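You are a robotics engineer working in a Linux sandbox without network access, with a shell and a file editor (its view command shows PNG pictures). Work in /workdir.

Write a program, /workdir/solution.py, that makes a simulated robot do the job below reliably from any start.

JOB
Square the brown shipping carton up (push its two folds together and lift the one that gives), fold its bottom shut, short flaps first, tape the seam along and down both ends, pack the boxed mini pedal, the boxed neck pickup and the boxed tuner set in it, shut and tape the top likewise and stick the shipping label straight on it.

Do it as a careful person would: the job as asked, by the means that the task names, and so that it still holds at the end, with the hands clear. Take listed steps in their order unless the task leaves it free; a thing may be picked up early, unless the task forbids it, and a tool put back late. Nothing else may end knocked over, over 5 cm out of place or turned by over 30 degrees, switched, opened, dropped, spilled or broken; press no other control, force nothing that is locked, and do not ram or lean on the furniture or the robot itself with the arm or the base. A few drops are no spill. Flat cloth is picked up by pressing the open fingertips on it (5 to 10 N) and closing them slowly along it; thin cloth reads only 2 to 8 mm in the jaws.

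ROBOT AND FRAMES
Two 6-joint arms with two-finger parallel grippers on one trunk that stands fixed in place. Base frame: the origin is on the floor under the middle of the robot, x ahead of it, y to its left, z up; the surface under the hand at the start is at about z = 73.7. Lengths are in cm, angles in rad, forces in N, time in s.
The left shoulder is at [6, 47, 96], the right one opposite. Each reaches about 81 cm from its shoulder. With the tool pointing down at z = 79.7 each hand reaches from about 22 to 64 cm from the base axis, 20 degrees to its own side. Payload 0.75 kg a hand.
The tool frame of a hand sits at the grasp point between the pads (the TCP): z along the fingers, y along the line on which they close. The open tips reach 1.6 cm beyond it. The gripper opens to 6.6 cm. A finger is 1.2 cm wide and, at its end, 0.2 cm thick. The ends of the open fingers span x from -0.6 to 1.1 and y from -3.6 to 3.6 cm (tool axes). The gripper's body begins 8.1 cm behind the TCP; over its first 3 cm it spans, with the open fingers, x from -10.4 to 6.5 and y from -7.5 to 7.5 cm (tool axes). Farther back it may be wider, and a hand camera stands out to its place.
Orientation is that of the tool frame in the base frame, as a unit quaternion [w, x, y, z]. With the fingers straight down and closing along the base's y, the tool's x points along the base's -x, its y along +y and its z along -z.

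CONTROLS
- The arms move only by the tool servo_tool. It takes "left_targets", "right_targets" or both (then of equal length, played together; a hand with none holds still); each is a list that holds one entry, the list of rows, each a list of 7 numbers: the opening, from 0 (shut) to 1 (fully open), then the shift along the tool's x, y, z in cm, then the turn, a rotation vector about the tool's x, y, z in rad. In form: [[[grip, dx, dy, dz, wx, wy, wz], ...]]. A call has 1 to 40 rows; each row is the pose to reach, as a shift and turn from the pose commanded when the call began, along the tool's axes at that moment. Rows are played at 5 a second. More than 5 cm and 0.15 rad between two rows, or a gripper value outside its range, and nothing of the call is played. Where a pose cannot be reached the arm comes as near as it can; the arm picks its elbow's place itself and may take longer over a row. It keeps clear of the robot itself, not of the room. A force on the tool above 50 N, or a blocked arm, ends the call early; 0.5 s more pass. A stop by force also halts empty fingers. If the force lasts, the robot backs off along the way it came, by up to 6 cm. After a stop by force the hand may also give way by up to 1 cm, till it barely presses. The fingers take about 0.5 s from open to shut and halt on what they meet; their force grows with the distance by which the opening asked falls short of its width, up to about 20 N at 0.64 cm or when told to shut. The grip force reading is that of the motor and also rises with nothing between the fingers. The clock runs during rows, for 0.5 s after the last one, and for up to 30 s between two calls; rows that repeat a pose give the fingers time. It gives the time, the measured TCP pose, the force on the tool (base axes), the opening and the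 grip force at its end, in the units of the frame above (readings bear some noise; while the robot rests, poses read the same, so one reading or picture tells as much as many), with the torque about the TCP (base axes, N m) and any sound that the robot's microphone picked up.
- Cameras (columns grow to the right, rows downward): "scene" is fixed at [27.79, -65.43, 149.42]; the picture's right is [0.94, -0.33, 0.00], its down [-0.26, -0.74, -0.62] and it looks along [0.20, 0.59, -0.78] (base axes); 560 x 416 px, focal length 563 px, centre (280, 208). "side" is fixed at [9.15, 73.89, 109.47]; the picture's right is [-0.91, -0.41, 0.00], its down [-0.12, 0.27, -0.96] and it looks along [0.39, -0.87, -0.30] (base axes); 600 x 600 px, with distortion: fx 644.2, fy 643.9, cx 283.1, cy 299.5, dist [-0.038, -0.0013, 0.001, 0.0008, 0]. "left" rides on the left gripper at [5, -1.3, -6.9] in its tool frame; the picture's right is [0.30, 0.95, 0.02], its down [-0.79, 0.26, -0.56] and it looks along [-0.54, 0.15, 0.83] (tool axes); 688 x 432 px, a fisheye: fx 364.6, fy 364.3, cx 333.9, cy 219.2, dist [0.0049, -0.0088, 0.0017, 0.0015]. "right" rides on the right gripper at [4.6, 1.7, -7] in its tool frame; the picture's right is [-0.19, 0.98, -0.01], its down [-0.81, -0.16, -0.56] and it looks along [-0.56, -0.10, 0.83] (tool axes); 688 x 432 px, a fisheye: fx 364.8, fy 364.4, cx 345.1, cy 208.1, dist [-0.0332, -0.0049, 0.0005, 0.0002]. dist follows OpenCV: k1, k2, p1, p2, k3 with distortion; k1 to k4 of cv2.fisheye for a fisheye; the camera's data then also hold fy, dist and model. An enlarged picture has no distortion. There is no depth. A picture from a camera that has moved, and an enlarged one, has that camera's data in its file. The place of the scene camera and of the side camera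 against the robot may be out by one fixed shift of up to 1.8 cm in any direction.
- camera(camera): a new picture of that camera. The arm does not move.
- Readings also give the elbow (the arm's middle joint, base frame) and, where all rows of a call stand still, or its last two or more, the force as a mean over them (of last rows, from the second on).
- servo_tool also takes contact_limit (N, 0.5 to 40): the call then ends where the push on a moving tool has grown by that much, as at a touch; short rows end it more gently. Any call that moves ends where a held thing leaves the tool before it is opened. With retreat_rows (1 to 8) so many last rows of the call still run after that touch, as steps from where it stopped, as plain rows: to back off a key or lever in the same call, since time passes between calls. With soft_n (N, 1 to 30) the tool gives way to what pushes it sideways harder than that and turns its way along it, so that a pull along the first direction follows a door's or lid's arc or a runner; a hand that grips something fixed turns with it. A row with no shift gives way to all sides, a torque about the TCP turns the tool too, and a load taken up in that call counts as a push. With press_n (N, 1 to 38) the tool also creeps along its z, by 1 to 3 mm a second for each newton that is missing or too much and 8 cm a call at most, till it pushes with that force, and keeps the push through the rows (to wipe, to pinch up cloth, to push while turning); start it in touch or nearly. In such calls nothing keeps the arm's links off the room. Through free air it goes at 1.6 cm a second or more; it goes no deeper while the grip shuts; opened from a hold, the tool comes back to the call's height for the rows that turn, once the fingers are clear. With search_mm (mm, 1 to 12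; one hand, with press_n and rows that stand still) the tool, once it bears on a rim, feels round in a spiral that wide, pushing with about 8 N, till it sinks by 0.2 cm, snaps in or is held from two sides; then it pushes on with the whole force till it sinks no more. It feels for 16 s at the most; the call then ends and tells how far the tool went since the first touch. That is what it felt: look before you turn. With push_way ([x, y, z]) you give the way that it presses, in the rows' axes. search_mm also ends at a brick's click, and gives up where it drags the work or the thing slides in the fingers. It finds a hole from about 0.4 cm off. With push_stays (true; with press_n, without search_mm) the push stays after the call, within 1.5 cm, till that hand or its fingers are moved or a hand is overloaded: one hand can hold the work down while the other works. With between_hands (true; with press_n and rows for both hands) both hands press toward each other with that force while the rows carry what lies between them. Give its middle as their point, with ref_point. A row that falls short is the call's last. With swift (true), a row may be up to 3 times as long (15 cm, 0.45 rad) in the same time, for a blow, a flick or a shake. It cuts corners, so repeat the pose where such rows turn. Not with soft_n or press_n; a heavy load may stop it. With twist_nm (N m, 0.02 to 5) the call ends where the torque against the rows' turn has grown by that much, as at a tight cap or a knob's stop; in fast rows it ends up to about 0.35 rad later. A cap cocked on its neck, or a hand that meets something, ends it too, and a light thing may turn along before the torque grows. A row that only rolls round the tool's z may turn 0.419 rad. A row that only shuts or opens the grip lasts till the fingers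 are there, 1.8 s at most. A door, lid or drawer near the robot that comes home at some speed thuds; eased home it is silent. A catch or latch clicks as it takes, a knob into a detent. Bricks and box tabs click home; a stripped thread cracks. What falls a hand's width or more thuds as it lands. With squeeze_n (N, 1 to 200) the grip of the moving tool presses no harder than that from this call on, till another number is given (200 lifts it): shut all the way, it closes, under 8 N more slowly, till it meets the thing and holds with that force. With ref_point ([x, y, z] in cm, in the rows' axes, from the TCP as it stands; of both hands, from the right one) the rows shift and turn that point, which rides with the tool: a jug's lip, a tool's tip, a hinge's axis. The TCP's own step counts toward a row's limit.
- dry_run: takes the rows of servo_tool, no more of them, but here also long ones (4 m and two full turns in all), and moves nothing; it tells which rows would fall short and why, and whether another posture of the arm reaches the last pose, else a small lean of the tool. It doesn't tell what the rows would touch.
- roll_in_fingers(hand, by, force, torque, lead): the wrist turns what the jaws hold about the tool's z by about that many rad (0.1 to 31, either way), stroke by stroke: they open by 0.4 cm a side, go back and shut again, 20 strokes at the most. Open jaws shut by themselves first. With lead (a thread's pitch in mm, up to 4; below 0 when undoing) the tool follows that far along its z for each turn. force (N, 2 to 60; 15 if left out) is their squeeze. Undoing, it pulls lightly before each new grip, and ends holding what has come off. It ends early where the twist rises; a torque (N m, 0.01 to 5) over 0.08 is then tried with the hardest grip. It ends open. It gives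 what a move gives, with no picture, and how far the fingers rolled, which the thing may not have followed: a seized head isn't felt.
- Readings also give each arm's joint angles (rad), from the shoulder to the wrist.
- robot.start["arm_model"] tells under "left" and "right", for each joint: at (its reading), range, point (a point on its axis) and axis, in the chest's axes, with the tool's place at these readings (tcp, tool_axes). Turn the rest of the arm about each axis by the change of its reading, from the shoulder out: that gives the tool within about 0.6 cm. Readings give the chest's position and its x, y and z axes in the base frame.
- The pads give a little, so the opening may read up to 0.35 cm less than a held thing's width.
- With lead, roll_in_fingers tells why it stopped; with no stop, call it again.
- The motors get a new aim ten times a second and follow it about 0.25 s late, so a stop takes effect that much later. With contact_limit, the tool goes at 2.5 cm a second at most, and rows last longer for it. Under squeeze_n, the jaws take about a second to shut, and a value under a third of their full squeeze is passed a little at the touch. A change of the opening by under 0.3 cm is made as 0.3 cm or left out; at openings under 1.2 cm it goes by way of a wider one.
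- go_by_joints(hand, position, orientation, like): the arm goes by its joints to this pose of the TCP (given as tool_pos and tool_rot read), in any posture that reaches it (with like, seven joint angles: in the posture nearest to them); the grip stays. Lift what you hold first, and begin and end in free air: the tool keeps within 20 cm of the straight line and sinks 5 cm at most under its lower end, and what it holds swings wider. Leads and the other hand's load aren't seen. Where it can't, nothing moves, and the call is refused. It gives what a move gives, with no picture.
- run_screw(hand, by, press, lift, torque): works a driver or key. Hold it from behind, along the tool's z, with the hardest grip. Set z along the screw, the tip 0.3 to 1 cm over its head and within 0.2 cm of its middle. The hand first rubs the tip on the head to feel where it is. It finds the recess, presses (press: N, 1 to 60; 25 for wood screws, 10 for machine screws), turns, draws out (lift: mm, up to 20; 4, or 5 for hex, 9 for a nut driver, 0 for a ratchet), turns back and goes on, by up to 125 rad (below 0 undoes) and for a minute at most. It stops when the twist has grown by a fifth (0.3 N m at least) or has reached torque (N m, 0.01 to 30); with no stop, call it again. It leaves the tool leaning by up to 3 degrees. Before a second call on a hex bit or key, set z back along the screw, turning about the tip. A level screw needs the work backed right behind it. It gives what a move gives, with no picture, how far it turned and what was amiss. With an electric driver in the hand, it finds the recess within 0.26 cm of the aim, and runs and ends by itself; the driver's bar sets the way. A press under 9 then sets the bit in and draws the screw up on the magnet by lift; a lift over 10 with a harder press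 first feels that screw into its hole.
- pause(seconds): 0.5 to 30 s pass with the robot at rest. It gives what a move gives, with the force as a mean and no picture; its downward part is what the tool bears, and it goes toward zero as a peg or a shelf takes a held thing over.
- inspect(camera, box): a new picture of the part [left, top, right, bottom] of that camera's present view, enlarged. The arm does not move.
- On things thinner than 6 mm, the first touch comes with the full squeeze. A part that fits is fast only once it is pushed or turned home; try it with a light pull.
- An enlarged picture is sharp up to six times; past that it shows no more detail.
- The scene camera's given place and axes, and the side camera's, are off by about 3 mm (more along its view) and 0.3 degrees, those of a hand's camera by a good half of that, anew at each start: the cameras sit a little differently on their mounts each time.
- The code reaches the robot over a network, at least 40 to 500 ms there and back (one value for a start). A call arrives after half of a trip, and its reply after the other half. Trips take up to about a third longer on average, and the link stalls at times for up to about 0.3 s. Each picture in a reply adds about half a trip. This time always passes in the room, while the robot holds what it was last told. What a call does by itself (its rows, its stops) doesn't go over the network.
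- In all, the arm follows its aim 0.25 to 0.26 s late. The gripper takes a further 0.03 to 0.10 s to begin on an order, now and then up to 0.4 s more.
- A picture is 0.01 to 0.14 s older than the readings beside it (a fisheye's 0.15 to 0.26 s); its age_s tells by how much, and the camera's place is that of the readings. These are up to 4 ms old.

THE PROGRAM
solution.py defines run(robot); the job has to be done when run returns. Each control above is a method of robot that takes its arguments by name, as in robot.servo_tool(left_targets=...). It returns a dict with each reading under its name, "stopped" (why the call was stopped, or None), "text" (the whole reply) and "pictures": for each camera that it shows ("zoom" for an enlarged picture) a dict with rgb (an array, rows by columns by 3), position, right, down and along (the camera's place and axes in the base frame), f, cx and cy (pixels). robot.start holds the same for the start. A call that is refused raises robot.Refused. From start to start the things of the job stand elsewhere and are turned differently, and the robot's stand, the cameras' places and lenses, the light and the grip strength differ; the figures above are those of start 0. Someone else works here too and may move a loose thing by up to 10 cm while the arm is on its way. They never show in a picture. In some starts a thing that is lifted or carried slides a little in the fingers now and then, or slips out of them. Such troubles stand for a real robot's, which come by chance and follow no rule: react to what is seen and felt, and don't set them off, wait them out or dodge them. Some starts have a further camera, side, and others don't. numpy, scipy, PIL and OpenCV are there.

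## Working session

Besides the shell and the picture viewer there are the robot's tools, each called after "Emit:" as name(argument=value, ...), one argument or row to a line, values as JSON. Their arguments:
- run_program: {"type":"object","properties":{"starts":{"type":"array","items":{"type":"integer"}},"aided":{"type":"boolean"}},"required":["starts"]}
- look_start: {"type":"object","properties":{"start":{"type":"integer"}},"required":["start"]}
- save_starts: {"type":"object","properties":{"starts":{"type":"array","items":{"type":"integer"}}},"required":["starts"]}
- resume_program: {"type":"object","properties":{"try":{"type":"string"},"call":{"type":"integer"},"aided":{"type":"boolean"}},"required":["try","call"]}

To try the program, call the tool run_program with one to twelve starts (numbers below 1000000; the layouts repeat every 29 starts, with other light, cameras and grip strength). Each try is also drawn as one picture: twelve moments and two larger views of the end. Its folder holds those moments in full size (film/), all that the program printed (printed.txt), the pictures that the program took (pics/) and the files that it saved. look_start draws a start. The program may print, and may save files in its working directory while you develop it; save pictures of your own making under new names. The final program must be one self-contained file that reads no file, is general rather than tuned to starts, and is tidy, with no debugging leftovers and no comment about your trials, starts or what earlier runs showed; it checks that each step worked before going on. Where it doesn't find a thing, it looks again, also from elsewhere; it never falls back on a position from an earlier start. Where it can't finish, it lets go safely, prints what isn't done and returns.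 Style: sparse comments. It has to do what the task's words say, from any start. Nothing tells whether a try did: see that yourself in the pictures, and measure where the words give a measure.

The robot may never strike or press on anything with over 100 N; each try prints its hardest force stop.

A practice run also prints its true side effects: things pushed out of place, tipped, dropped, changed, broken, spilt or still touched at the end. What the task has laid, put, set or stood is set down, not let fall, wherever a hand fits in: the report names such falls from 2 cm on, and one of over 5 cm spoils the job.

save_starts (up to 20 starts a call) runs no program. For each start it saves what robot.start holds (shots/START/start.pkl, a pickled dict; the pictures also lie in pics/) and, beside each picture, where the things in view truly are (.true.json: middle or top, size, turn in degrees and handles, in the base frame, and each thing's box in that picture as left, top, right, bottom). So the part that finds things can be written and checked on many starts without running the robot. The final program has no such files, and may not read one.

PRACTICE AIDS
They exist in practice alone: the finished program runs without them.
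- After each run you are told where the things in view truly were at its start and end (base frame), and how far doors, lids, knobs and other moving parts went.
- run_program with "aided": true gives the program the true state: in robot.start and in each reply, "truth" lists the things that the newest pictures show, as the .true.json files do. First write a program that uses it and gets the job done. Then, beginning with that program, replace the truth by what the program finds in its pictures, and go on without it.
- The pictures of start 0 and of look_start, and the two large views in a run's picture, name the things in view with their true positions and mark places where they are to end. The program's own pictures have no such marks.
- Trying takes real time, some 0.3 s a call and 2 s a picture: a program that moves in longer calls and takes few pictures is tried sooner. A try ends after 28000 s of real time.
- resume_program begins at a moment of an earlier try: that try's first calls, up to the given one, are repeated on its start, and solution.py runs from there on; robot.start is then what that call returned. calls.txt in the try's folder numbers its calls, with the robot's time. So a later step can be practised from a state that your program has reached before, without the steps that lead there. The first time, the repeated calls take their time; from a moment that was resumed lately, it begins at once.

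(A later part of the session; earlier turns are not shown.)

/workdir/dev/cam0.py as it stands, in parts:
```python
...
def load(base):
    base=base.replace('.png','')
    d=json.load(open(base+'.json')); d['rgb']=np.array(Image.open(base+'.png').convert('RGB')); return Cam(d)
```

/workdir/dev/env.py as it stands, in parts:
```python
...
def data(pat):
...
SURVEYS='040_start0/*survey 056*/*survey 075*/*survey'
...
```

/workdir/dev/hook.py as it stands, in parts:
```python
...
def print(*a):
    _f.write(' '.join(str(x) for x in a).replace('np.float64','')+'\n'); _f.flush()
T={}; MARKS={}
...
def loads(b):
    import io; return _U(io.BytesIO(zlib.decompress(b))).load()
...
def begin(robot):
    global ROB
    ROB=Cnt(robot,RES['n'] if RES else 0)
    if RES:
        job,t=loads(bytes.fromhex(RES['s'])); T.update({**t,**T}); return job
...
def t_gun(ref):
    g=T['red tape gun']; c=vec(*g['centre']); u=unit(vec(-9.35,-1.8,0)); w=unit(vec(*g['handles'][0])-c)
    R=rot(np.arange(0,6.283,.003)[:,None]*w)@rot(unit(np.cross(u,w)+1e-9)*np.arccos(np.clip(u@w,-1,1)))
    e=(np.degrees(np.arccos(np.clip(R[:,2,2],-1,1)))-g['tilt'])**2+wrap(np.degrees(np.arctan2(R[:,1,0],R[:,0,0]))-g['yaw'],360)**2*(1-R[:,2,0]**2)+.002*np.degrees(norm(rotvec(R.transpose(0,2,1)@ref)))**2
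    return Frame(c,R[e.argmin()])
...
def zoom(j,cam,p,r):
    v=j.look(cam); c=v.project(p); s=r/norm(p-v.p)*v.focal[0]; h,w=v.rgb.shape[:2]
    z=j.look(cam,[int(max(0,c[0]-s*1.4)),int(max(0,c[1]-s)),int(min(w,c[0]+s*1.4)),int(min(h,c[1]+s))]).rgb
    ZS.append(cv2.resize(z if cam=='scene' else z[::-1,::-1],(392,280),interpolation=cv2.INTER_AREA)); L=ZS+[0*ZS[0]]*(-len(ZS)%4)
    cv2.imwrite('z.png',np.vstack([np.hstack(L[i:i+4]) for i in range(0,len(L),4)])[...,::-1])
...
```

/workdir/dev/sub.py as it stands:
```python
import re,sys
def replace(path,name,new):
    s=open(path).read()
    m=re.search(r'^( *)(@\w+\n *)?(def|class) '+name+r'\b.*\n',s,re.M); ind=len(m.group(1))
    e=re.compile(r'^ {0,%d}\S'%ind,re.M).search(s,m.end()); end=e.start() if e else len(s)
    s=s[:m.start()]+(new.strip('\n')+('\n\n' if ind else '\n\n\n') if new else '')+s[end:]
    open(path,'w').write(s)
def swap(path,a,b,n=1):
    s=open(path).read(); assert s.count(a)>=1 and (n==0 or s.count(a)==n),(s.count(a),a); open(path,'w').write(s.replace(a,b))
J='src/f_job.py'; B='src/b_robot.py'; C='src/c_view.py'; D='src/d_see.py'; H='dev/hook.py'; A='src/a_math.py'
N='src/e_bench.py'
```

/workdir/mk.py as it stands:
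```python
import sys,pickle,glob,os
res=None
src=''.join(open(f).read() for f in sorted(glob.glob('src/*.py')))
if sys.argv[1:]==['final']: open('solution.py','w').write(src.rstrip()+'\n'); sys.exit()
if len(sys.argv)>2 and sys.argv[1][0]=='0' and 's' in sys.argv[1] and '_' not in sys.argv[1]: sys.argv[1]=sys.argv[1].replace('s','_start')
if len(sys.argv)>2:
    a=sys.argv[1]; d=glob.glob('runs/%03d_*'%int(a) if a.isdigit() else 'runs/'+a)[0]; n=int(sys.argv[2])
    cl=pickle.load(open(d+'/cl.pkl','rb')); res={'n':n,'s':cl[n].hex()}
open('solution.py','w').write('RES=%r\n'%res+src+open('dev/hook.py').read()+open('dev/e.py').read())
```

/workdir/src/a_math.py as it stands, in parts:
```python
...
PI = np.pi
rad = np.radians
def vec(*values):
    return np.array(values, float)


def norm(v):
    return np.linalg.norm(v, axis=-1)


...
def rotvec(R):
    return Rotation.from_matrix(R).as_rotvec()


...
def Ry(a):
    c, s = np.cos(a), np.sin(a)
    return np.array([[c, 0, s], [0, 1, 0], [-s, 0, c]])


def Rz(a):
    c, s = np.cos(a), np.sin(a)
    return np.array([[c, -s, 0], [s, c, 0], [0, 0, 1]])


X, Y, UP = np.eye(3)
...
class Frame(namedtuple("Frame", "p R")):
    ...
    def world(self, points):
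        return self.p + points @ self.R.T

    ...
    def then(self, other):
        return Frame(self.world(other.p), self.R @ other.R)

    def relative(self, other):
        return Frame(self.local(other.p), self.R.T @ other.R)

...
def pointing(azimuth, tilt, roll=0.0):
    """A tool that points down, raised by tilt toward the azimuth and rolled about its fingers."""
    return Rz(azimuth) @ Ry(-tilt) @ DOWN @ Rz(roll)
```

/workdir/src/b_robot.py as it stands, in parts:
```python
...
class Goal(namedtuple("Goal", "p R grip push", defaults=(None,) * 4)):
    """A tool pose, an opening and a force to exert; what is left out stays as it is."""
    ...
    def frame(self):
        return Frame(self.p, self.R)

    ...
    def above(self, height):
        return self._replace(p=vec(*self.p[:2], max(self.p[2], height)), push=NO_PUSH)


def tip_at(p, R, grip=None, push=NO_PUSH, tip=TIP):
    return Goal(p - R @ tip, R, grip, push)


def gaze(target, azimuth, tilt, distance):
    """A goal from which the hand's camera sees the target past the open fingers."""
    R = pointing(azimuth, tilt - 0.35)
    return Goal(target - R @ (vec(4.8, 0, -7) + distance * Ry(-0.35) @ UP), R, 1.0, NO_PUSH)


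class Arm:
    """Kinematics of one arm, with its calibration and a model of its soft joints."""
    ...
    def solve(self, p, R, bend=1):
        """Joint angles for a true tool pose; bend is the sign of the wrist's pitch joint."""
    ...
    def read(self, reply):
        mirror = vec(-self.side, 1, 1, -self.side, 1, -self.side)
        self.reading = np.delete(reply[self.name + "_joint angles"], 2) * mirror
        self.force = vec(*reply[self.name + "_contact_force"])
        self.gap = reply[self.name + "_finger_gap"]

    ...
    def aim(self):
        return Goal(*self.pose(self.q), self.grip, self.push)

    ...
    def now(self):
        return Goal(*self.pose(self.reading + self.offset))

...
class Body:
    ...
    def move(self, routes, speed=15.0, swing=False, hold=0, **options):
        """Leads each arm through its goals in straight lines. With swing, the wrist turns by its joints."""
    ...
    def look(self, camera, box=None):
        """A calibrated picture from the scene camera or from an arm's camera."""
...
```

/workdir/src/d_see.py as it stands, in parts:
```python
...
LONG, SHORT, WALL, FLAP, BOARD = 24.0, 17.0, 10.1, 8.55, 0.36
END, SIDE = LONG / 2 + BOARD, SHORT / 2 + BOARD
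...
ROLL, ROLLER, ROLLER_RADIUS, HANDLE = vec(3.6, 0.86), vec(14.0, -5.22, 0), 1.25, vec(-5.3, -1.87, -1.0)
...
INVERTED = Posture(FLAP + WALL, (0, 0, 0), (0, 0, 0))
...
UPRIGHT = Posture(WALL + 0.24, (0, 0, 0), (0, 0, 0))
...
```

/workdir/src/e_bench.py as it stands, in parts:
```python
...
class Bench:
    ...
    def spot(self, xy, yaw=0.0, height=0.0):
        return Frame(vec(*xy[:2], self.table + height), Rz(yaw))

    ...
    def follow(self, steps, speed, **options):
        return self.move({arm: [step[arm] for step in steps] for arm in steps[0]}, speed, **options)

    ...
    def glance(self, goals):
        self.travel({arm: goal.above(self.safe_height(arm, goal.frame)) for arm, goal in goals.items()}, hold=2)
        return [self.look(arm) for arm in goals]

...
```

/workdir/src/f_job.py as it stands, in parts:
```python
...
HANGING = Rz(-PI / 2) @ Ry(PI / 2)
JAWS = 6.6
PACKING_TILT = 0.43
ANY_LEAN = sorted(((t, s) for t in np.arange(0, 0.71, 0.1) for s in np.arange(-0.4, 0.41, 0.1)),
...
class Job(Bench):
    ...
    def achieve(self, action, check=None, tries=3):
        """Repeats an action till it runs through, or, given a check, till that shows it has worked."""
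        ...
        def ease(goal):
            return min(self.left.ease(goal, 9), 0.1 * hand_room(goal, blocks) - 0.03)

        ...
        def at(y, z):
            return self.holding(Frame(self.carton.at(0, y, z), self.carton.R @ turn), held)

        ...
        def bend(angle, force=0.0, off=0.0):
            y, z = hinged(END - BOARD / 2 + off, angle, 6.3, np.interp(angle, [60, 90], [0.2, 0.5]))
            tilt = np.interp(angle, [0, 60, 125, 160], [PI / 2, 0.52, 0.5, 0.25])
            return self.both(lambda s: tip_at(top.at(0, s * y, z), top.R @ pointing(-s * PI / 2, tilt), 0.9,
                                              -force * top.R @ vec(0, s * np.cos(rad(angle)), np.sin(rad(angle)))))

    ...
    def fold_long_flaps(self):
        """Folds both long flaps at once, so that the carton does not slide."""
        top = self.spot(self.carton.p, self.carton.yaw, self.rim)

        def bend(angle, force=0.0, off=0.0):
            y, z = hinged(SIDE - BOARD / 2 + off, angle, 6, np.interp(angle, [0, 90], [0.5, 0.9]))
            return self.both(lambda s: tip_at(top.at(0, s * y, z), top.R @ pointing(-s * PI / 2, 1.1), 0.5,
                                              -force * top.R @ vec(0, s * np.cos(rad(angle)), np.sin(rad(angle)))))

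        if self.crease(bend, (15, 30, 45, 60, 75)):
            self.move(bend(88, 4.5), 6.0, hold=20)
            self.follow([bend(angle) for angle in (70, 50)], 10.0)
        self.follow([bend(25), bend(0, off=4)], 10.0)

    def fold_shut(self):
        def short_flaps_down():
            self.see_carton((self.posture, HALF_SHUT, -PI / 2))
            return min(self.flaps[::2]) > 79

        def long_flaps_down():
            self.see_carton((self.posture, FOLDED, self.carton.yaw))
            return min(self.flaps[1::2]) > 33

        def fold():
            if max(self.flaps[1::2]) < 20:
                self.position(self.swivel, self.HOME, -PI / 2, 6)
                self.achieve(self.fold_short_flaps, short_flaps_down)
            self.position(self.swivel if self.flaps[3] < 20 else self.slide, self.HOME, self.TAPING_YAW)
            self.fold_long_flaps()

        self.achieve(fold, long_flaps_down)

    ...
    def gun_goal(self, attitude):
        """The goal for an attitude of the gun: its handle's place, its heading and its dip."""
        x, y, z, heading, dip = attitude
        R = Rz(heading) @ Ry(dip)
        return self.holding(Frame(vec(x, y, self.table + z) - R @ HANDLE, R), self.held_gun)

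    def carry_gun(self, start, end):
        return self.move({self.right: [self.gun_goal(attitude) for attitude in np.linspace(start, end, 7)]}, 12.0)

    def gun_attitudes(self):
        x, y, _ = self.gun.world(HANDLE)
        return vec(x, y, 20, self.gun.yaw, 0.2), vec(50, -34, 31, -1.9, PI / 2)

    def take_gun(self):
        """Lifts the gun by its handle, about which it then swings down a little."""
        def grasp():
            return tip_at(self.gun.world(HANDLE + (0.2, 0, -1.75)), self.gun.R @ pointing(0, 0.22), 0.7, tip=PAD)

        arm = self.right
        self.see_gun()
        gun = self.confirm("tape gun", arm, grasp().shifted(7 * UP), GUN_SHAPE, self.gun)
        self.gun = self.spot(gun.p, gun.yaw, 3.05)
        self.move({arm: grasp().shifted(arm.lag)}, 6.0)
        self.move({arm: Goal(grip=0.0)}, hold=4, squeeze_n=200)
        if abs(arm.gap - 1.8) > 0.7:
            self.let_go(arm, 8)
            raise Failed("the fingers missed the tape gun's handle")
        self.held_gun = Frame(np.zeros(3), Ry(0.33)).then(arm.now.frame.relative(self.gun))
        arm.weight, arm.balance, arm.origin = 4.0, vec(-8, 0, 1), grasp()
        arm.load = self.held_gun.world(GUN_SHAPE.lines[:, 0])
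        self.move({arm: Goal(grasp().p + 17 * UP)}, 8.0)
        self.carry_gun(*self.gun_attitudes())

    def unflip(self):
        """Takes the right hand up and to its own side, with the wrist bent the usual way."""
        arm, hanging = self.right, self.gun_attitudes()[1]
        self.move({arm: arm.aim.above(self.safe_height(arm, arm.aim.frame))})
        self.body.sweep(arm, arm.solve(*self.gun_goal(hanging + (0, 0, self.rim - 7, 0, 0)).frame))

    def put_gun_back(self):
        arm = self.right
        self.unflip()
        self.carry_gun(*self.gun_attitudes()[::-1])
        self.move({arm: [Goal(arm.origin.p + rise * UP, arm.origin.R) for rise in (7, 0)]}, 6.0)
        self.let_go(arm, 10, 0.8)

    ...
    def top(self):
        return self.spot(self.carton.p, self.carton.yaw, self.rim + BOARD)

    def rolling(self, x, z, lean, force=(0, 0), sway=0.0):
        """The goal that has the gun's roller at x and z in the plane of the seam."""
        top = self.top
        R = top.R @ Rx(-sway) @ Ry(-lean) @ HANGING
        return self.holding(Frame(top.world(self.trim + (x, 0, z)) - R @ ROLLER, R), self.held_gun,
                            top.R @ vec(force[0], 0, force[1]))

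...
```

```bash
cd /workdir && grep -E "fold_long|crease|see inv" runs/095_start5/out.txt | cut -c1-170; echo; grep -E "fold_long|crease|see inv" runs/095_start3/out.txt | cut -c1-170
```

```text
 see inv 132 [0.22, 0.1] [41.1 -6.1] -1.53 [-0. -1. -1.  2.] 3.8 ([0, 0, 0, 0], '[-0.   0.1  0. ] -0.1')
 crease True [(3.5), (3.6)]
 see inv 153 [0.26] [40.9 -6.2] -1.52 [87. -0. 87.  0.] 0.9 ([89, 0, 88, 0], '[-0. -0.  0.] -0.2')
 see inv 165 [0.27] [41.4 -6.3] -0.43 [88.  1. 86.  1.] 2.1 ([89, 0, 88, -1], '[0.2 0.1 0. ] -0.3')
 w fold_long_flaps 166 [-0.2 -0.2] 90 [0, -1] ([13.4, 25.0], (0.0)) ([-13.3, 24.4], (0.0))
 w fold_long_flaps 168 [-0.2 -0.3] 90 [2, 1] ([8.6, 24.9], (2.0)) ([-9.0, 24.6], (2.0))
 w fold_long_flaps 170 [-0.1  0.1] 90 [10, 10] ([8.0, 24.9], (3.5)) ([-7.8, 24.4], (3.5))
 w fold_long_flaps 172 [-0.1  1.1] 90 [24, 15] ([7.4, 24.5], (4.1)) ([-6.5, 23.7], (3.5))
 w fold_long_flaps 174 [-0.2  1. ] 90 [27, 15] ([7.2, 24.4], (5.7)) ([-6.4, 23.7], (3.5))
 w fold_long_flaps 176 [-0.3  1. ] 90 [29, 15] ([7.0, 24.2], (6.9)) ([-6.4, 23.7], (3.5))
 w fold_long_flaps 178 [-0.5  1. ] 90 [32, 16] ([6.7, 24.0], (7.8)) ([-6.4, 23.7], (3.4))
 w fold_long_flaps 180 [-0.5  1.2] 90 [50, 31] ([5.6, 23.0], (8.2)) ([-5.0, 23.4], (3.3))
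 w fold_long_flaps 182 [-0.5  1.1] 90 [66, 50] ([4.7, 22.0], (8.6)) ([-4.0, 22.4], (3.4))
 w fold_long_flaps 184 [-0.5  1.6] 90 [87, 65] ([1.9, 20.2], (8.7)) ([-2.9, 21.6], (3.5))
 crease True [(8.7), (3.5)]
 w fold_long_flaps 186 [-0.4  3.7] 90 [90, 70] ([2.5, 19.4], (4.5)) ([-2.4, 20.5], (4.5))
 w fold_long_flaps 188 [-0.2  4.5] 90 [64, 39] ([4.4, 23.2], (0.0)) ([-4.5, 22.8], (0.0))
 w fold_long_flaps 190 [ 0.3 12.7] 90 [54, 39] ([13.1, 24.4], (0.0)) ([-13.2, 24.7], (0.0))
 see inv 198 [0.32] [47.   5.2] -0.28 [88. 50. 87. 38.] 1.9 ([90, 51, 89, 39], '[0.2 0.  0. ] -0.3')
 see inv 210 [0.26] [41.3 -6.1] -0.43 [87. 50. 87. 38.] 2.4 ([89, 51, 89, 39], '[0.1 0.  0. ] -0.1')
 see inv 319 [0.22] [41.6 -8.1] -0.26 [90. 90. 90. 90.] -0.7 ([89, 53, 88, 30], '[0.1 0.1 0. ] -0.2')
 see inv 331 [0.27] [41.3 -6. ] -0.42 [87. 52. 87. 31.] -1.1 ([89, 53, 88, 30], '[0.1 0.1 0. ] -0.2')
 see inv 440 [0.21] [41.8 -7.4] -0.21 [90. 90. 90. 90.] -0.4 ([89, 53, 88, 30], '[0.1 0.  0. ] -0.4')
 see inv 452 [0.26] [41.2 -6.1] -0.42 [87. 52. 87. 30.] -1.5 ([89, 53, 88, 30], '[0.1 0.1 0. ] -0.1')
 see inv 561 [0.23] [41.6 -6.9] -0.26 [90. 90. 90. 90.] -0.4 ([89, 53, 88, 30], '[0.1 0.1 0. ] -0.5')

 see inv 96 [0.23, 0.14] [41.1 -6.2] -1.57 [-1. -2. -1.  2.] 0.7 ([0, 0, 0, 0], '[-0.1  0.1  0. ] -0.4')
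 crease True [(4.0), (3.7)]
 see inv 117 [0.29] [41.1 -6.3] -1.57 [87. -3. 87.  2.] -0.3 ([89, 0, 89, 0], '[-0.2  0.2  0. ] -0.8')
 see inv 129 [0.28] [41.6 -6.4] -0.44 [88. -5. 87.  1.] 2.1 ([89, 0, 89, -1], '[0.  0.1 0. ] -0.4')
 w fold_long_flaps 130 [ 0.  -0.1] 90 [0, -1] ([13.0, 24.9], (0.0)) ([-13.1, 24.4], (0.0))
 w fold_long_flaps 132 [ 0.1 -0.2] 90 [3, 2] ([8.7, 24.9], (2.0)) ([-8.9, 24.6], (2.0))
 w fold_long_flaps 134 [ 0. -0.] 90 [10, 12] ([8.0, 24.8], (3.5)) ([-7.6, 24.3], (3.5))
 w fold_long_flaps 136 [0.1 0. ] 90 [15, 24] ([7.7, 24.4], (4.0)) ([-6.4, 24.0], (3.3))
 w fold_long_flaps 138 [ 0. -0.] 90 [24, 25] ([6.8, 24.2], (5.8)) ([-6.3, 24.1], (3.4))
 w fold_long_flaps 140 [0.1 0. ] 90 [38, 41] ([5.6, 23.6], (6.5)) ([-5.1, 23.3], (3.5))
 w fold_long_flaps 142 [ 0. -0.] 90 [40, 42] ([5.3, 23.5], (7.3)) ([-5.0, 23.2], (3.5))
 w fold_long_flaps 144 [0.1 0.2] 90 [62, 59] ([4.3, 22.2], (7.8)) ([-3.9, 22.2], (3.4))
 w fold_long_flaps 146 [0.  0.5] 90 [85, 72] ([2.2, 20.7], (7.9)) ([-3.0, 21.2], (3.3))
 crease True [(7.9), (3.3)]
 w fold_long_flaps 148 [0.  0.2] 90 [90, 87] ([2.3, 19.8], (4.5)) ([-2.5, 19.9], (4.5))
 w fold_long_flaps 150 [ 0. -0.] 90 [52, 50] ([4.6, 22.9], (0.0)) ([-4.5, 22.9], (0.0))
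 w fold_long_flaps 152 [ 0. -0.] 90 [52, 50] ([13.4, 24.4], (0.0)) ([-13.1, 24.7], (0.0))
 see inv 160 [0.31] [41.7 -6.3] -0.44 [88. 51. 87. 47.] 2.0 ([90, 52, 90, 50], '[0.1 0.2 0. ] 0.0')
 see inv 264 [0.26] [41.8 -6.2] -0.43 [90. 90. 90. 90.] 2.2 ([90, 90, 90, 90], '[0.1 0.2 0. ] -0.2')
```

```bash
cd /workdir && for s in 2 7; do echo "# $s"; grep -E "^[0-9]+ |put_gun|take_gun| track|CLIP" runs/095_start$s/out.txt | cut -c1-110; done; for s in 3 5; do grep -E "put_gun|take_gun" runs/095_start$s/out.txt | cut -c1-110; done
```

```text
# 2
 w take_gun 147
 w take_gun 149
 w take_gun 151
 w take_gun 152
 w take_gun 153 [ 0.   0.2 -2.5] [ 3. 23.  3.] 2.24
 w take_gun 155 [-0.1  0.1 -3.2] [ 0. 22.  4.] 2.24
 track [0.52] [-0.2  0.2]
  CLIP 165 right 2.1 [0.44 0.69 0.31 0.45 1.68 2.61]
167 14.6 -4.1 -0.10 | 14.8 -1.2 -4.5 lean -0.11 ax 1 0 piv 1 0 -1 c -0.2 0.2 
169 11.2 -4.1 -0.10 -5 0 | 13.3 -0.8 -4.9 lean -0.08 ax 1 -1 piv 0 0 0 c -0.2 0.2 r
171 11.2 -2.5 -0.10 -5 1 | 13.3 -0.8 -2.3 lean -0.05 ax 1 0 piv 1 0 1 c -0.2 0.2 r
  CLIP 171 right 1.0 [0.41 0.77 0.31 0.53 1.66 2.61]
173 11.2 -0.8 -0.10 -5 1 | 13.2 -1.0 -1.5 lean -0.05 ax 1 0 piv 1 0 1 c -0.2 0.2 r
  CLIP 173 right 2.3 [0.38 0.78 0.31 0.54 1.66 2.59]
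175 10.4 2.5 0.00 | 10.4 -0.2 1.7 lean 0.02 ax 1 0 piv 0 0 1 c -0.2 0.2 
  CLIP 177 right 0.9 [0.44 0.71 0.31 0.48 1.66 2.62]
179 11.3 1.2 0.00 0 -8 | 11.3 -1.1 1.2 lean -0.06 ax 1 0 piv 0 0 -4 c -0.2 0.2 r
181 8.0 1.2 0.00 -1 -8 | 7.3 0.2 1.2 lean -0.07 ax -1 -1 piv -2 0 -4 c -0.2 0.2 r
183 3.5 1.2 0.00 -1 -8 | 2.8 0.1 1.2 lean -0.08 ax -2 -1 piv -2 0 -4 c -0.2 0.2 r
188 -1.0 1.2 0.00 -1 -8 | -1.6 -0.5 1.2 lean -0.08 ax -2 -1 piv -1 0 -4 c -0.5 0.6 r
190 -7.0 1.2 0.00 -1 -8 | -7.7 -0.4 1.2 lean -0.08 ax -1 -1 piv -1 0 -4 c -0.5 0.6 rr
192 -7.0 1.9 0.14 0 0 | -7.3 -0.4 2.4 lean 0.07 ax -2 35 piv -1 0 -4 c -0.5 0.6 
195 -7.0 1.9 0.60 | -8.6 -0.8 1.5 lean 0.47 ax -3 -1 piv -2 0 -7 c -0.6 0.6 
 track [0.23] [-0.1  0.3]
204 -6.0 1.2 0.60 0 -8 | -6.4 0.5 0.9 lean 0.59 ax 1 -1 piv 0 -1 -1 c -0.0 -0.1 r
206 -11.5 1.2 0.60 -1 -8 | -11.8 0.5 1.0 lean 0.60 ax 1 -1 piv 0 -1 -1 c -0.0 -0.1 r
208 -14.3 -0.6 1.10 | -14.6 0.3 -1.1 lean 1.08 ax 1 -1 piv -1 -1 0 c -0.0 -0.1 
210 -13.1 -0.6 1.10 | -13.8 0.6 -1.0 lean 1.07 ax 1 -1 piv -1 -1 -1 c 0.1 -0.2 r
 track [0.24] [-0.   0.3]
219 -14.1 -0.5 1.10 | -14.6 1.1 -1.0 lean 1.07 ax 2 3 piv 3 0 -1 c 0.0 -0.1 
221 -12.6 -0.5 1.10 6 0 | -13.8 1.2 -1.7 lean 1.06 ax 2 3 piv 3 0 -1 c 0.4 -0.1 
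223 -12.6 -2.2 1.10 6 -1 | -13.8 1.2 -2.9 lean 1.05 ax 2 3 piv 3 1 -2 c 0.4 -0.1 r
225 -12.6 -4.0 1.10 6 -1 | -13.9 1.3 -4.6 lean 1.05 ax 2 3 piv 3 1 -2 c 0.4 -0.1 r
227 -13.1 -4.0 0.90 6 0 | -13.8 1.3 -4.9 lean 0.85 ax 4 3 piv 4 1 -3 c 0.5 -0.1 
229 -13.1 -4.0 0.80 6 0 | -14.0 1.4 -4.7 lean 0.75 ax 2 2 piv 2 1 -3 c 0.5 -0.1 
231 -13.1 -4.0 0.70 6 0 | -14.0 1.2 -4.7 lean 0.65 ax 3 2 piv 3 1 -3 c 0.4 0.0 S
233 -15.6 4.0 0.80 | -17.1 1.3 3.6 lean 0.73 ax 3 3 piv 3 1 -3 c 0.4 0.0 
 w put_gun_back 236 [ 0.2 -0.1 -0.6] [ 2.  1. -3.] 2.2
 w put_gun_back 239 [-0.2 -0.1 -0.7] [ 2. -1. -3.] 2.2
 w put_gun_back 241 [0.2 0.2 0. ] [-1.  0. -3.] 2.18
 w put_gun_back 243 [ 0.5 -0.   0.8] [  5. -40.  -0.] 2.18
 w put_gun_back 245
 w put_gun_back 246
# 7
 w take_gun 208
 w take_gun 210
 w take_gun 212
 w take_gun 213
 w take_gun 214 [ 0.6  0.1 -0.1] [ 2.  5. -1.] 2.18
 w take_gun 216 [ 0.2 -0.1 -0.8] [ 2.  5. -1.] 2.18
 track [0.55] [0.2 0.2]
228 14.6 -4.1 -0.10 | 14.2 -0.0 -3.8 lean -0.10 ax -1 0 piv -2 -1 -1 c 0.2 0.2 
230 11.2 -4.1 -0.10 -5 0 | 13.3 -0.0 -5.2 lean 0.02 ax -2 -1 piv -2 -1 6 c 0.2 0.2 r
232 11.2 -2.5 -0.10 -5 1 | 13.3 -0.1 -2.9 lean 0.03 ax -3 -1 piv -2 -1 7 c 0.2 0.2 r
234 11.2 -0.8 -0.10 -5 1 | 13.2 -0.2 -1.2 lean 0.03 ax -2 -1 piv -2 -1 7 c 0.2 0.2 r
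236 10.4 2.5 0.00 | 11.0 2.5 1.7 lean 0.03 ax 5 6 piv 4 6 3 c 0.2 0.2 
240 11.3 1.2 0.00 0 -8 | 11.4 -0.2 1.2 lean 0.03 ax 0 -1 piv 0 -1 1 c 0.2 0.2 r
242 8.0 1.2 0.00 -1 -8 | 7.8 -0.1 1.2 lean 0.01 ax 0 -1 piv -1 -1 1 c 0.2 0.2 r
244 3.5 1.2 0.00 -1 -8 | 3.4 0.1 1.2 lean 0.02 ax 1 0 piv 1 0 1 c 0.2 0.2 rr
249 -1.0 1.2 0.00 -1 -8 | -1.0 -0.3 1.2 lean 0.01 ax -1 -1 piv -1 0 1 c 0.0 0.2 r
251 -7.0 1.2 0.00 -1 -8 | -7.1 -0.2 1.2 lean 0.02 ax 1 -1 piv 1 -1 1 c 0.0 0.2 rr
253 -7.0 1.9 0.10 0 0 | -6.8 -0.0 2.1 lean 0.10 ax 1 27 piv 1 0 1 c 0.0 0.2 
256 -7.0 1.9 0.60 | -7.3 0.1 2.3 lean 0.60 ax 2 1 piv 1 0 1 c 0.0 0.2 
 track [0.36] [-0.1  0.2]
265 -6.0 1.2 0.60 0 -8 | -6.5 0.3 1.1 lean 0.59 ax 0 -1 piv 0 -1 0 c 0.1 -0.0 r
267 -11.5 1.2 0.60 -1 -8 | -12.2 0.2 0.9 lean 0.58 ax 0 -1 piv -1 -1 0 c 0.1 -0.0 r
269 -14.3 -0.6 1.10 | -14.8 0.3 -0.6 lean 1.08 ax 1 0 piv 0 -1 0 c 0.1 -0.0 
271 -13.1 -0.6 1.10 | -13.9 0.2 -1.2 lean 1.06 ax 1 0 piv 0 -1 -1 c 0.2 -0.0 r
 track [0.3] [-0.   0.1]
280 -14.1 -0.5 1.10 | -14.8 0.5 -0.6 lean 1.06 ax 3 2 piv 2 -1 -2 c 0.1 -0.0 
282 -12.6 -0.5 1.10 6 0 | -14.0 0.5 -1.7 lean 1.05 ax 4 3 piv 4 -1 -2 c 0.4 0.2 
284 -12.6 -2.2 1.10 6 -1 | -13.8 0.4 -2.5 lean 1.05 ax 5 4 piv 5 -1 -2 c 0.5 0.2 r
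286 -12.6 -4.0 1.10 6 -1 | -14.0 0.5 -4.7 lean 1.04 ax 5 4 piv 5 -2 -2 c 0.4 0.3 r
288 -13.1 -4.0 0.90 6 0 | -13.9 0.2 -5.0 lean 0.86 ax 6 2 piv 4 -1 -2 c 0.4 0.3 
290 -13.1 -4.0 0.80 6 0 | -14.0 0.6 -4.4 lean 0.76 ax 7 2 piv 5 -2 -2 c 0.4 0.3 S
292 -15.6 4.0 0.80 | -16.9 0.8 4.2 lean 0.75 ax 6 3 piv 4 -1 -2 c 0.4 0.3 
 w put_gun_back 295 [-0.2  0.  -0.8] [ 5. -1. -2.] 2.18
 w put_gun_back 298 [-0.3 -0.1 -0.9] [ -6. -26.  -6.] 2.18
 w put_gun_back 300 [ 0.4  0.3 -0.3] [ 1. -7. -4.] 2.18
 w put_gun_back 302 [-0.   0.3 -0.1] [ -0. -30.  -4.] 2.18
 w put_gun_back 304
 w put_gun_back 305
 w take_gun 161
 w take_gun 163
 w take_gun 165
 w take_gun 166
 w take_gun 167 [ 0.  -0.2 -0. ] [-4.  3. -1.] 2.16
 w take_gun 169 [ 0.   0.3 -0.3] [ 3.  4. -1.] 2.16
 w put_gun_back 248 [ 0.1  0.  -0.2] [ 9. -2. -3.] 2.16
 w put_gun_back 250 [-0.  -0.3 -0.3] [ 5. -3. -3.] 2.16
 w put_gun_back 252 [-0.  -0.6 -0.2] [ 9. -1. -3.] 2.16
 w put_gun_back 254 [-0.2 -0.6 -0.3] [  8. -23.  -0.] 2.16
 w put_gun_back 256
 w put_gun_back 257
 w take_gun 211
 w take_gun 213
 w take_gun 215
 w take_gun 216
 w take_gun 217 [-0.1 -0.2  0.3] [-3. -0.  0.] 2.0
 w take_gun 219 [0.1 0.1 0.5] [-1.  0. -1.] 2.0
 w put_gun_back 303 [-0.1 -0.2 -0.3] [ 2. -0. -1.] 1.92
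 w put_gun_back 305 [-0.1 -0.3 -0.4] [ 5. -1. -0.] 1.92
 w put_gun_back 307 [ 0.1 -0.4 -0.5] [-0. -1.  0.] 1.86
 w put_gun_back 309 [-0.1 -0.4 -0.6] [ -0. -17.   1.] 1.86
 w put_gun_back 311
 w put_gun_back 312
 w take_gun 332
 w take_gun 334
 w take_gun 336
 w take_gun 337
 w take_gun 338 [-0.1 -0.3  0.3] [-3. -0.  1.] 2.0
 w take_gun 340 [ 0.  -0.   0.5] [1. 0. 0.] 2.0
 w put_gun_back 424 [-0.  -0.2 -0. ] [10. -5. -6.] 2.0
 w put_gun_back 426 [ 0.1 -0.5  0.1] [ 2. -7. -5.] 1.97
 w put_gun_back 428 [ 0.  -0.5 -0.3] [ 9. -2. -3.] 1.94
 w put_gun_back 430 [-0.1 -0.5 -0.4] [  1. -19.  -4.] 1.94
 w put_gun_back 432
 w put_gun_back 433
 w take_gun 453
 w take_gun 455
 w take_gun 457
 w take_gun 458
 w take_gun 459 [-0.  -0.5  0.3] [-3. -0.  0.] 2.0
 w take_gun 461 [ 0.  -0.2  0.4] [1. 0. 0.] 2.0
 w put_gun_back 545 [-0.1 -0.2 -0. ] [ 9. -3. -7.] 2.02
 w put_gun_back 547 [-0.  -0.4 -0.1] [ 7. -5. -4.] 1.97
 w put_gun_back 549 [ 0.  -0.4 -0.4] [ 9. -2. -3.] 1.97
 w put_gun_back 551 [-0.2 -0.7 -0.4] [  0. -19.  -4.] 1.94
 w put_gun_back 553
 w put_gun_back 554
```

```bash
cd /workdir && cat dev/env.py | head -30; cat > /tmp/a.py <<'E'
exec(open('dev/env.py').read())
j,_=loads(pickle.load(open('runs/089_start7/cl.pkl','rb'))[165]); j.trim=np.zeros(3)
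h0=j.held_gun; print(h0.p, rotvec(h0.R), j.table)
r=ROLLER_RADIUS; wall=END+r
def wd(a,g): return norm(g.p-20*g.R[:,2]-a.shoulder)
for home in((41,-6),(41,-9),(40,-8)):
  for post in(INVERTED,UPRIGHT):
    j.posture=post; j.carton=j.spot(home,-.42)
    for piv in(-.1,0,.2,.4):
        j.held_gun=Frame(np.zeros(3),Ry(piv)).then(h0)
        o=[]
        for s,b in(((wall+1.5,1.5,0),1),((wall+1,-4.1,-.1),1),((wall-.5,r+1.3,0),1),((END-1.1,r,0),1),((-7,r,0),1),((-6,r,.6),-1),((-wall-.7,r,1.1),-1),((1-wall,-4,1.1),-1),((1-wall,-4,.6),-1)):
            g=j.rolling(*s); q=j.right.solve(g.p,g.R,b); o.append('%.0f/%.2f'%(wd(j.right,g),min((q-Arm.LOW)[[0,1,3,4,5]].min(),(Arm.HIGH-q).min())))
        print(home,post.rim,piv,*o)
    print('  left',[round(wd(j.left,tip_at(j.top.at(x,y,z),j.top.R@pointing(az,t))),1) for x,y,az,t in((-3,0,-.3,.6),(6,5,-1.3,1.1),(2,4.5,-1,.55)) for z in(7,0)])
E
python3 /tmp/a.py
```

```text
import glob,sys,os,json
RES=None; ROB=object()
for _n in sorted(glob.glob('src/*.py')): exec(compile(open(_n).read(),_n,'exec'))
exec(open('dev/hook.py').read().replace("_f=open('out.txt','w')\ndef print","def _print").replace('Arm.between=between',''))
def data(pat):
    for f in sorted(f for p in pat.split() for f in glob.glob('runs/'+p+'.pkl')):
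        d=loads(pickle.load(open(f,'rb'))); T.clear(); T.update(d['T'])
        for v in d['views']:
            if not hasattr(v,'gap'): v.gap=6.6
            v.maps={}
        if not hasattr(d['views'][0].arm,'white'):
            k=f.split('/')[1]; k=k if glob.glob('runs/'+k+'/*survey.pkl') else sorted(glob.glob('runs/*_'+k[4:]+'/*survey.pkl'))[-1].split('/')[1]
            if k not in WH: sv=loads(pickle.load(open(glob.glob('runs/'+k+'/*survey.pkl')[0],'rb')))['views']; WH[k]={c:white_point([v for v in sv if v.arm and v.arm.name==c]) for c in('left','right')}
            for v in d['views']:
                if v.arm: v.arm.white=WH[k][v.arm.name]
        yield f[5:-4].replace('_start','s').replace('/d_',' '),d
SURVEYS='040_start0/*survey 056*/*survey 075*/*survey'
WH={}
def draw(v,shape=None,h=300):
    im=cv2.resize(v.rgb,None,fx=2,fy=2)
    if shape is not None:
        P=shape.points(); ok=v.shows(P)&~shape.hides(P,v.p)
        for x,y in v.project(P[ok]): cv2.circle(im,(int(2*x+1),int(2*y+1)),3,(0,255,255),-1)
    return cv2.resize(im[::-1,::-1] if v.arm else im,(int(h*1.6),h),interpolation=cv2.INTER_AREA)
def sheet(ims,c=3):
    ims=ims+[0*ims[0]]*(-len(ims)%c); cv2.imwrite('m.png',np.vstack([np.hstack(ims[i:i+c]) for i in range(0,len(ims),c)])[...,::-1])
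[-5.26  1.71  1.92] [ 0.   -2.59 -0.  ] 74.57270920597585
(41, -6) 18.65 -0.1 56/0.73 54/0.66 55/0.78 53/0.84 46/0.66 42/0.98 44/0.86 42/0.85 41/1.11
(41, -6) 18.65 0 57/0.68 56/0.63 56/0.74 55/0.80 47/0.47 44/0.81 46/0.77 43/0.80 43/1.09
(41, -6) 18.65 0.2 60/0.44 59/0.49 60/0.52 58/0.57 51/0.27 48/0.65 50/0.57 47/0.63 46/0.83
(41, -6) 18.65 0.4 64/0.46 62/0.36 63/0.44 61/0.42 55/0.18 52/0.57 54/0.35 51/0.43 50/0.67
  left [np.float64(54.3), np.float64(51.8), np.float64(57.3), np.float64(55.9), np.float64(58.1), np.float64(55.7)]
(41, -6) 10.34 -0.1 52/0.72 52/0.61 51/0.77 50/0.81 41/1.10 38/1.11 42/0.77 41/0.68 38/0.98
(41, -6) 10.34 0 53/0.70 53/0.60 53/0.76 51/0.80 43/0.80 40/1.10 44/0.74 42/0.66 39/0.98
(41, -6) 10.34 0.2 56/0.62 56/0.53 56/0.68 54/0.73 46/0.39 43/0.87 48/0.62 46/0.60 43/0.94
(41, -6) 10.34 0.4 59/0.45 59/0.39 59/0.53 57/0.55 50/0.24 47/0.68 51/0.43 50/0.50 47/0.78
  left [np.float64(51.4), np.float64(50.0), np.float64(55.8), np.float64(55.4), np.float64(55.4), np.float64(54.0)]
(41, -9) 18.65 -0.1 55/0.77 54/0.70 54/0.83 52/0.88 44/0.77 40/0.99 41/0.85 39/0.85 38/1.13
(41, -9) 18.65 0 56/0.73 55/0.67 55/0.79 54/0.85 46/0.57 42/0.81 43/0.76 41/0.79 40/1.15
(41, -9) 18.65 0.2 59/0.58 58/0.57 59/0.61 57/0.64 49/0.34 45/0.65 47/0.57 44/0.63 44/0.85
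(41, -9) 18.65 0.4 63/0.47 61/0.37 62/0.48 60/0.46 53/0.23 49/0.57 51/0.36 48/0.45 48/0.68
  left [np.float64(56.7), np.float64(54.4), np.float64(59.0), np.float64(57.7), np.float64(60.2), np.float64(57.9)]
(41, -9) 10.34 -0.1 51/0.76 51/0.64 50/0.81 48/0.85 39/1.17 36/1.03 39/0.81 38/0.74 35/0.99
(41, -9) 10.34 0 52/0.74 52/0.63 51/0.80 50/0.84 41/0.94 37/1.09 41/0.76 39/0.72 37/1.06
(41, -9) 10.34 0.2 55/0.68 55/0.58 54/0.74 53/0.79 44/0.49 41/0.90 45/0.62 43/0.66 40/1.03
(41, -9) 10.34 0.4 58/0.55 58/0.47 58/0.61 56/0.63 48/0.30 45/0.69 49/0.44 47/0.51 44/0.81
  left [np.float64(54.0), np.float64(52.6), np.float64(57.5), np.float64(57.2), np.float64(57.5), np.float64(56.1)]
(40, -8) 18.65 -0.1 54/0.80 53/0.73 54/0.85 52/0.90 44/0.71 41/1.02 42/0.83 40/0.84 39/1.16
(40, -8) 18.65 0 56/0.76 54/0.70 55/0.82 53/0.86 46/0.51 42/0.84 44/0.74 42/0.77 41/1.14
(40, -8) 18.65 0.2 59/0.62 57/0.60 58/0.60 57/0.63 49/0.30 46/0.67 48/0.55 45/0.61 45/0.85
(40, -8) 18.65 0.4 62/0.48 61/0.37 62/0.45 60/0.45 53/0.20 50/0.58 52/0.34 49/0.42 49/0.69
  left [np.float64(55.5), np.float64(53.1), np.float64(57.6), np.float64(56.3), np.float64(58.9), np.float64(56.5)]
(40, -8) 10.34 -0.1 51/0.78 50/0.66 50/0.83 48/0.87 39/1.17 36/1.05 40/0.80 39/0.72 36/1.03
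(40, -8) 10.34 0 52/0.76 51/0.66 51/0.82 49/0.86 41/0.87 38/1.12 42/0.74 40/0.70 37/1.04
(40, -8) 10.34 0.2 55/0.70 54/0.61 54/0.76 52/0.81 44/0.43 42/0.90 46/0.60 44/0.64 41/1.00
(40, -8) 10.34 0.4 58/0.58 57/0.50 57/0.60 56/0.60 48/0.26 45/0.70 50/0.42 48/0.49 45/0.81
  left [np.float64(52.7), np.float64(51.3), np.float64(56.1), np.float64(55.8), np.float64(56.2), np.float64(54.7)]
```

```bash
cd /workdir && for d in runs/088_* runs/095_* runs/08[2-7]_*; do grep -A4 "see gun" $d/out.txt 2>/dev/null | grep " held" | sed "s|^|$d|" | cut -c6-90; done; sed -n 1,12p runs/088_start2/printed.txt | cut -c1-200; grep -n -B3 -A3 "left the tool" runs/088_start2/out.txt runs/088_start5/out.txt | cut -c1-260
```

```text
088_start1 held [0.39] [-0.1  0.  -0.1] [ 0.02  0.02 -0.03]
088_start2 held [0.37] [-0.1 -0.2 -0.9] [-0.04 -0.22 -0.  ]
088_start2 held [0.36] [ 0.1 -0.2  0.4] [-0.08  0.04  0.02]
088_start3 held [0.39] [0.2 0.2 0.5] [-0.01  0.07  0.  ]
088_start3 held [0.38] [0.1 0.3 0.5] [0.01 0.04 0.  ]
088_start3 held [0.41] [0.2 0.2 0.4] [-0.01  0.06  0.01]
088_start3 held [0.39] [0.  0.3 0.3] [-0.01  0.04  0.01]
088_start4 held [0.45] [-0.2 -0.3  0.4] [ 0.04  0.06 -0.02]
088_start4 held [0.44] [-0.2 -0.2  0.4] [ 0.05  0.06 -0.03]
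088_start4 held [0.43] [-0.2 -0.2  0.5] [ 0.04  0.06 -0.02]
088_start5 held [0.37] [-0.1 -0.2 -0.1] [ 0.01  0.   -0.03]
088_start6 held [0.44] [-0.2  0.4 -0. ] [ 0.02  0.03 -0.01]
088_start6 held [0.43] [-0.4  0.3 -0.3] [-0.    0.02 -0.01]
088_start6 held [0.44] [-0.4  0.2  0.2] [ 0.01  0.04 -0.01]
088_start6 held [0.42] [-0.3  0.2 -0.1] [ 0.03  0.01 -0.02]
088_start7 held [0.41] [0.1 0.  0.2] [ 0.02  0.03 -0.03]
088_start7 held [0.42] [ 0.  -0.3  0.4] [ 0.01  0.05 -0.01]
088_start7 held [0.43] [-0.1 -0.1  0.5] [ 0.01  0.05 -0.02]
083_start9 held [0.43] [ 0.2 -0.2  0.7] [ 0.01  0.08 -0.01]
085_start9 held [0.41] [0.1 0.3 0.8] [-0.02  0.1   0.01]
runs/088_start2/out.txt-30-  STOP 237 4 (right hand): the force on the tool passed its limit at 50 N (the re
runs/088_start2/out.txt-31-  STOP 242 4 (right hand): the force on the tool passed its limit at 50 N (the re
runs/088_start2/out.txt-32- tape -0.5/-0.2 -0.7/-0.7 -0.6/-0.8 1.2/1.7r 0.9/1.2 1.7/2.1 -0.2/0.0rS -0.9/-0.5r -0.3r -0.2r -0.1 -0.4 0.0/0.1r 0.1/0.2r -0.1/0.2 0.2/0.3 -0.4/-0.2r -0.0/0.3 -0.1/0.2 -0.2 0.1/0.5S 0.2/0.5
runs/088_start2/out.txt:33:  STOP 290 11 (right hand): the held thing left the tool; the commanded pose is n
runs/088_start2/out.txt-34-Setback: a thing slipped out of the fingers
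runs/088_start2/out.txt-35-   at 292 [] l lag=[0. 0. 0.] F=[ 0. -0. -1.] r lag=[-0.1  0.  -0.1] F=[-3.  1. -4.] [6.6, 0.0]
runs/088_start2/out.txt-36- see inv 300 [0.18] [42.3 -9.3] -0.2 [90. 90. 90. 90.] 1.7 ([90, 90, 90, 90], '[-0.2 -0.1  0. ] -0.2')
--
runs/088_start5/out.txt-27-   roller err [ 0.05  0.36 -0.21]
runs/088_start5/out.txt-28- tape 0.1/0.0 0.0/-0.0 0.2/-0.1 0.3/0.2 0.2/0.2 1.2/1.3 -0.5/-0.3 -0.8/-1.1 -0.3 -0.1 -0.1 0.1 -0.2/-0.3 -0.1/-0.1 -0.1/-0.2 -0.0/-0.3 -0.4/-0.4 -0.3/-0.4 0.0/-0.1 0.1 -0.1/-0.3 -0.1 -0.0/-0.2 0.5/0.4
runs/088_start5/out.txt-29-  ! 242 ['heard: thud, thud']
runs/088_start5/out.txt:30:  STOP 242 9 (right hand): the held thing left the tool; the commanded pose is no
runs/088_start5/out.txt-31-Setback: a thing slipped out of the fingers
runs/088_start5/out.txt-32-   at 244 [] l lag=[0. 0. 0.] F=[-0.  1. -2.] r lag=[-0. -0. -0.] F=[ 2. -0. -3.] [6.59, 0.0]
runs/088_start5/out.txt-33- see inv 251 [0.23] [43.8 -8.5] -0.32 [90. 90. 90. 90.] 2.0 ([89, 53, 89, 33], '[0.2 0.  0. ] -0.2')
```

```bash
cd /workdir && cat > /tmp/a.py <<'E'
exec(open('dev/env.py').read())
j,_=loads(pickle.load(open('runs/089_start7/cl.pkl','rb'))[165]); j.trim=np.zeros(3)
for s in range(20):
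    t={o['name']:o for f in glob.glob('shots/%d/pics/*.true.json'%s)+glob.glob('shots/%d/*.true.json'%s) for o in (lambda x:x if isinstance(x,list) else x['things'])(json.load(open(f)))}
    if 'red tape gun' not in t: print(s,'-'); continue
    g=t['red tape gun']; F=Frame(vec(*g['centre']),Rz(rad(g['yaw']))); x,y,_=F.world(HANDLE)
    print(s,round(x),round(y),round(F.yaw,2),*['%.2f'%j.right.ease(j.gun_goal((x,y,19.5*np.sin(d-.1)+2*np.cos(d-.1),F.yaw,d))) for d in(.43,.6,.8,1,1.2,1.4)])
E
python3 /tmp/a.py
```

```text
0 -
1 -
2 -
3 -
4 -
5 -
6 -
7 -
8 -
9 -
10 -
11 -
12 -
13 -
14 -
15 -
16 -
17 -
18 -
19 -
```

```bash
cd /workdir && f=$(find shots/3 -name '*.true.json' | head -1); echo $f; python3 -c "
import json,sys; d=json.load(open('$f')); print(type(d)); print([o['name'] for o in (d if isinstance(d,list) else list(d.values())[0])][:30])"
```

```text
shots/3/pics/000_side.true.json
<class 'dict'>Traceback (most recent call last):
  File "<string>", line 2, in <module>
    import json,sys; d=json.load(open('shots/3/pics/000_side.true.json')); print(type(d)); print([o['name'] for o in (d if isinstance(d,list) else list(d.values())[0])][:30])
                                                                                                                      ^^^^^^^^^^^^^^^^^^^^^^^^^^^^^^^^^^^^^^^^^^^^^^^^
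TypeError: 'float' object is not iterable
```

```bash
cd /workdir && python3 -c "
import json; d=json.load(open('shots/3/pics/000_scene.true.json')); print({k:(v if not isinstance(v,list) else [o['name'] for o in v if 'gun' in o['name']]) for k,v in d.items()})" | cut -c1-400
```

```text
{'time_s': 0.0, 'things': []}
```

```bash
cd /workdir && cat > /tmp/a.py <<'E'
exec(open('dev/env.py').read())
j,_=loads(pickle.load(open('runs/089_start7/cl.pkl','rb'))[165]); j.trim=np.zeros(3)
for s,d in data(SURVEYS+' 088*/*survey'):
    g=T['red tape gun']; F=Frame(vec(*g['centre']),Rz(rad(g['yaw']))); x,y,_=F.world(HANDLE)
    print(s[:7],round(x),round(y),round(F.yaw,2),*['%.2f'%j.right.ease(j.gun_goal((x,y,19.5*np.sin(d-.1)+2*np.cos(d-.1),F.yaw,d))) for d in(.43,.6,.8,1,1.2,1.4)])
E
python3 /tmp/a.py
```

```text
040s0 0 44 -44 -0.35 0.63 0.89 0.83 0.55 0.29 0.06
056s14  45 -48 -0.16 0.62 0.87 0.80 0.50 0.22 -0.03
056s16  39 -47 -0.49 0.55 0.84 0.94 0.67 0.43 0.22
056s17  37 -45 -0.87 0.58 0.80 1.03 0.79 0.59 0.42
056s2 0 43 -52 0.17 0.59 0.89 0.86 0.57 0.31 0.08
056s7 0 43 -44 0.47 0.61 0.90 0.86 0.57 0.31 0.08
075s1 0 41 -54 -0.07 0.56 0.88 0.87 0.58 0.32 0.09
075s10  31 -40 -0.77 0.54 0.73 0.84 0.86 0.66 0.50
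075s3 0 42 -53 1.12 0.70 0.84 0.98 0.84 0.67 0.52
075s4 0 38 -60 0.17 0.57 0.85 0.93 0.66 0.42 0.21
075s5 0 48 -50 0.61 0.72 0.79 0.73 0.53 0.27 0.05
075s6 0 37 -61 0.47 0.61 0.84 0.98 0.74 0.53 0.35
075s8 0 48 -44 0.1 0.67 0.78 0.70 0.42 0.11 -0.18
075s9 0 37 -57 0.0 0.53 0.83 0.93 0.65 0.40 0.19
088s0 0 44 -44 -0.35 0.63 0.89 0.83 0.55 0.29 0.06
088s1 0 41 -54 -0.07 0.56 0.88 0.87 0.58 0.32 0.09
088s2 0 43 -52 0.17 0.59 0.89 0.86 0.57 0.31 0.08
088s3 0 42 -53 1.12 0.70 0.84 0.98 0.84 0.67 0.52
088s4 0 38 -60 0.17 0.57 0.85 0.93 0.66 0.42 0.21
088s5 0 48 -50 0.61 0.72 0.79 0.73 0.53 0.27 0.05
088s6 0 37 -61 0.47 0.61 0.84 0.98 0.74 0.53 0.35
088s7 0 43 -44 0.47 0.61 0.90 0.86 0.57 0.31 0.08
```

```bash
cd /workdir && cat > /tmp/p.py <<'E'
exec(open('dev/sub.py').read())
replace(J,'carry_gun','''    def gun_route(self):
        """From where the gun lies to where it hangs; it is nose-heavy, so the bench bears its nose till it is steep."""
        x, y, _ = self.gun.world(HANDLE)
        rising = [(x, y, z, self.gun.yaw, dip) for z, dip in ((7, 0.33), (11, 0.55), (14.6, 0.8), (17.2, 1.05))]
        swinging = np.linspace((x, y, 25, self.gun.yaw, 1.05), CARRIED, 7)
        return [self.gun_goal(attitude) for attitude in (*rising, *swinging)]
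''')
replace(J,'gun_attitudes','')
swap(J,'JAWS = 6.6\n','CARRIED = vec(50, -34, 31, -1.9, PI / 2)\nJAWS = 6.6\n')
swap(J,'''        self.move({arm: Goal(grasp().p + 17 * UP)}, 8.0)
        self.carry_gun(*self.gun_attitudes())
''','''        self.move({arm: self.gun_route()}, 10.0)
''')
swap(J,'''arm, hanging = self.right, self.gun_attitudes()[1]''','arm = self.right')
swap(J,'self.gun_goal(hanging +','self.gun_goal(CARRIED +')
swap(J,'''        self.carry_gun(*self.gun_attitudes()[::-1])
        self.move({arm: [Goal(arm.origin.p + rise * UP, arm.origin.R) for rise in (7, 0)]}, 6.0)
''','''        self.move({arm: self.gun_route()[::-1]}, 10.0)
        self.move({arm: Goal(*arm.origin.frame)}, 6.0)
''')
swap(J,'''            self.move(bend(88, 4.5), 6.0, hold=20)
            self.follow([bend(angle) for angle in (70, 50)], 10.0)
        self.follow([bend(25), bend(0, off=4)], 10.0)
''','''            self.move(bend(88, 4.5), 6.0, hold=20)
        self.move({arm: arm.aim.above(top.p[2] + FLAP + 2) for arm in self.arms}, 10.0)
''')
swap(J,'return min(self.flaps[1::2]) > 33','return min(self.flaps[1::2]) > enough.pop()')
swap(J,'        self.achieve(fold, long_flaps_down)','        enough = [33, 39, 42]\n        self.achieve(fold, long_flaps_down, len(enough))')
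E
python3 /tmp/p.py; cat > dev/e.py <<'E'
def rep(j,t):
    a=j.right; j.look(a); sl=j.held_gun.relative(a.now.frame.relative(t_gun(a.now.R@j.held_gun.R))); print(t,(sl.world(HANDLE)-HANDLE).round(1),np.degrees(rotvec(sl.R)).round(),a.gap)
def run(robot):
  j=begin(robot); a=j.right
  try:
    for k in range(4):
        j.take_gun(); rep(j,'hang'); j.put_gun_back(); j.look(a); g=T['red tape gun']; print('down',g['centre'],g['yaw'],g['tilt'])
    R=j.gun_route
    j.gun_route=lambda:R()[:1]
    j.take_gun(); rep(j,'0')
    for g in R()[1:6]: j.move({a:g},10.); rep(j,'+'); v=j.glance({j.left:gaze(a.tip,-1.35,1.35,60)}); zoom(j,j.left,a.tip,14)
  except Exception: print(traceback.format_exc()[-420:])
E
python3 mk.py 095s2 146; grep -n -A6 "def gun_route" src/f_job.py | head -3; grep -c gun_attitudes src/f_job.py
```

```text
488:    def gun_route(self):
489-        """From where the gun lies to where it hangs; it is nose-heavy, so the bench bears its nose till it is steep."""
490-        x, y, _ = self.gun.world(HANDLE)
0
```

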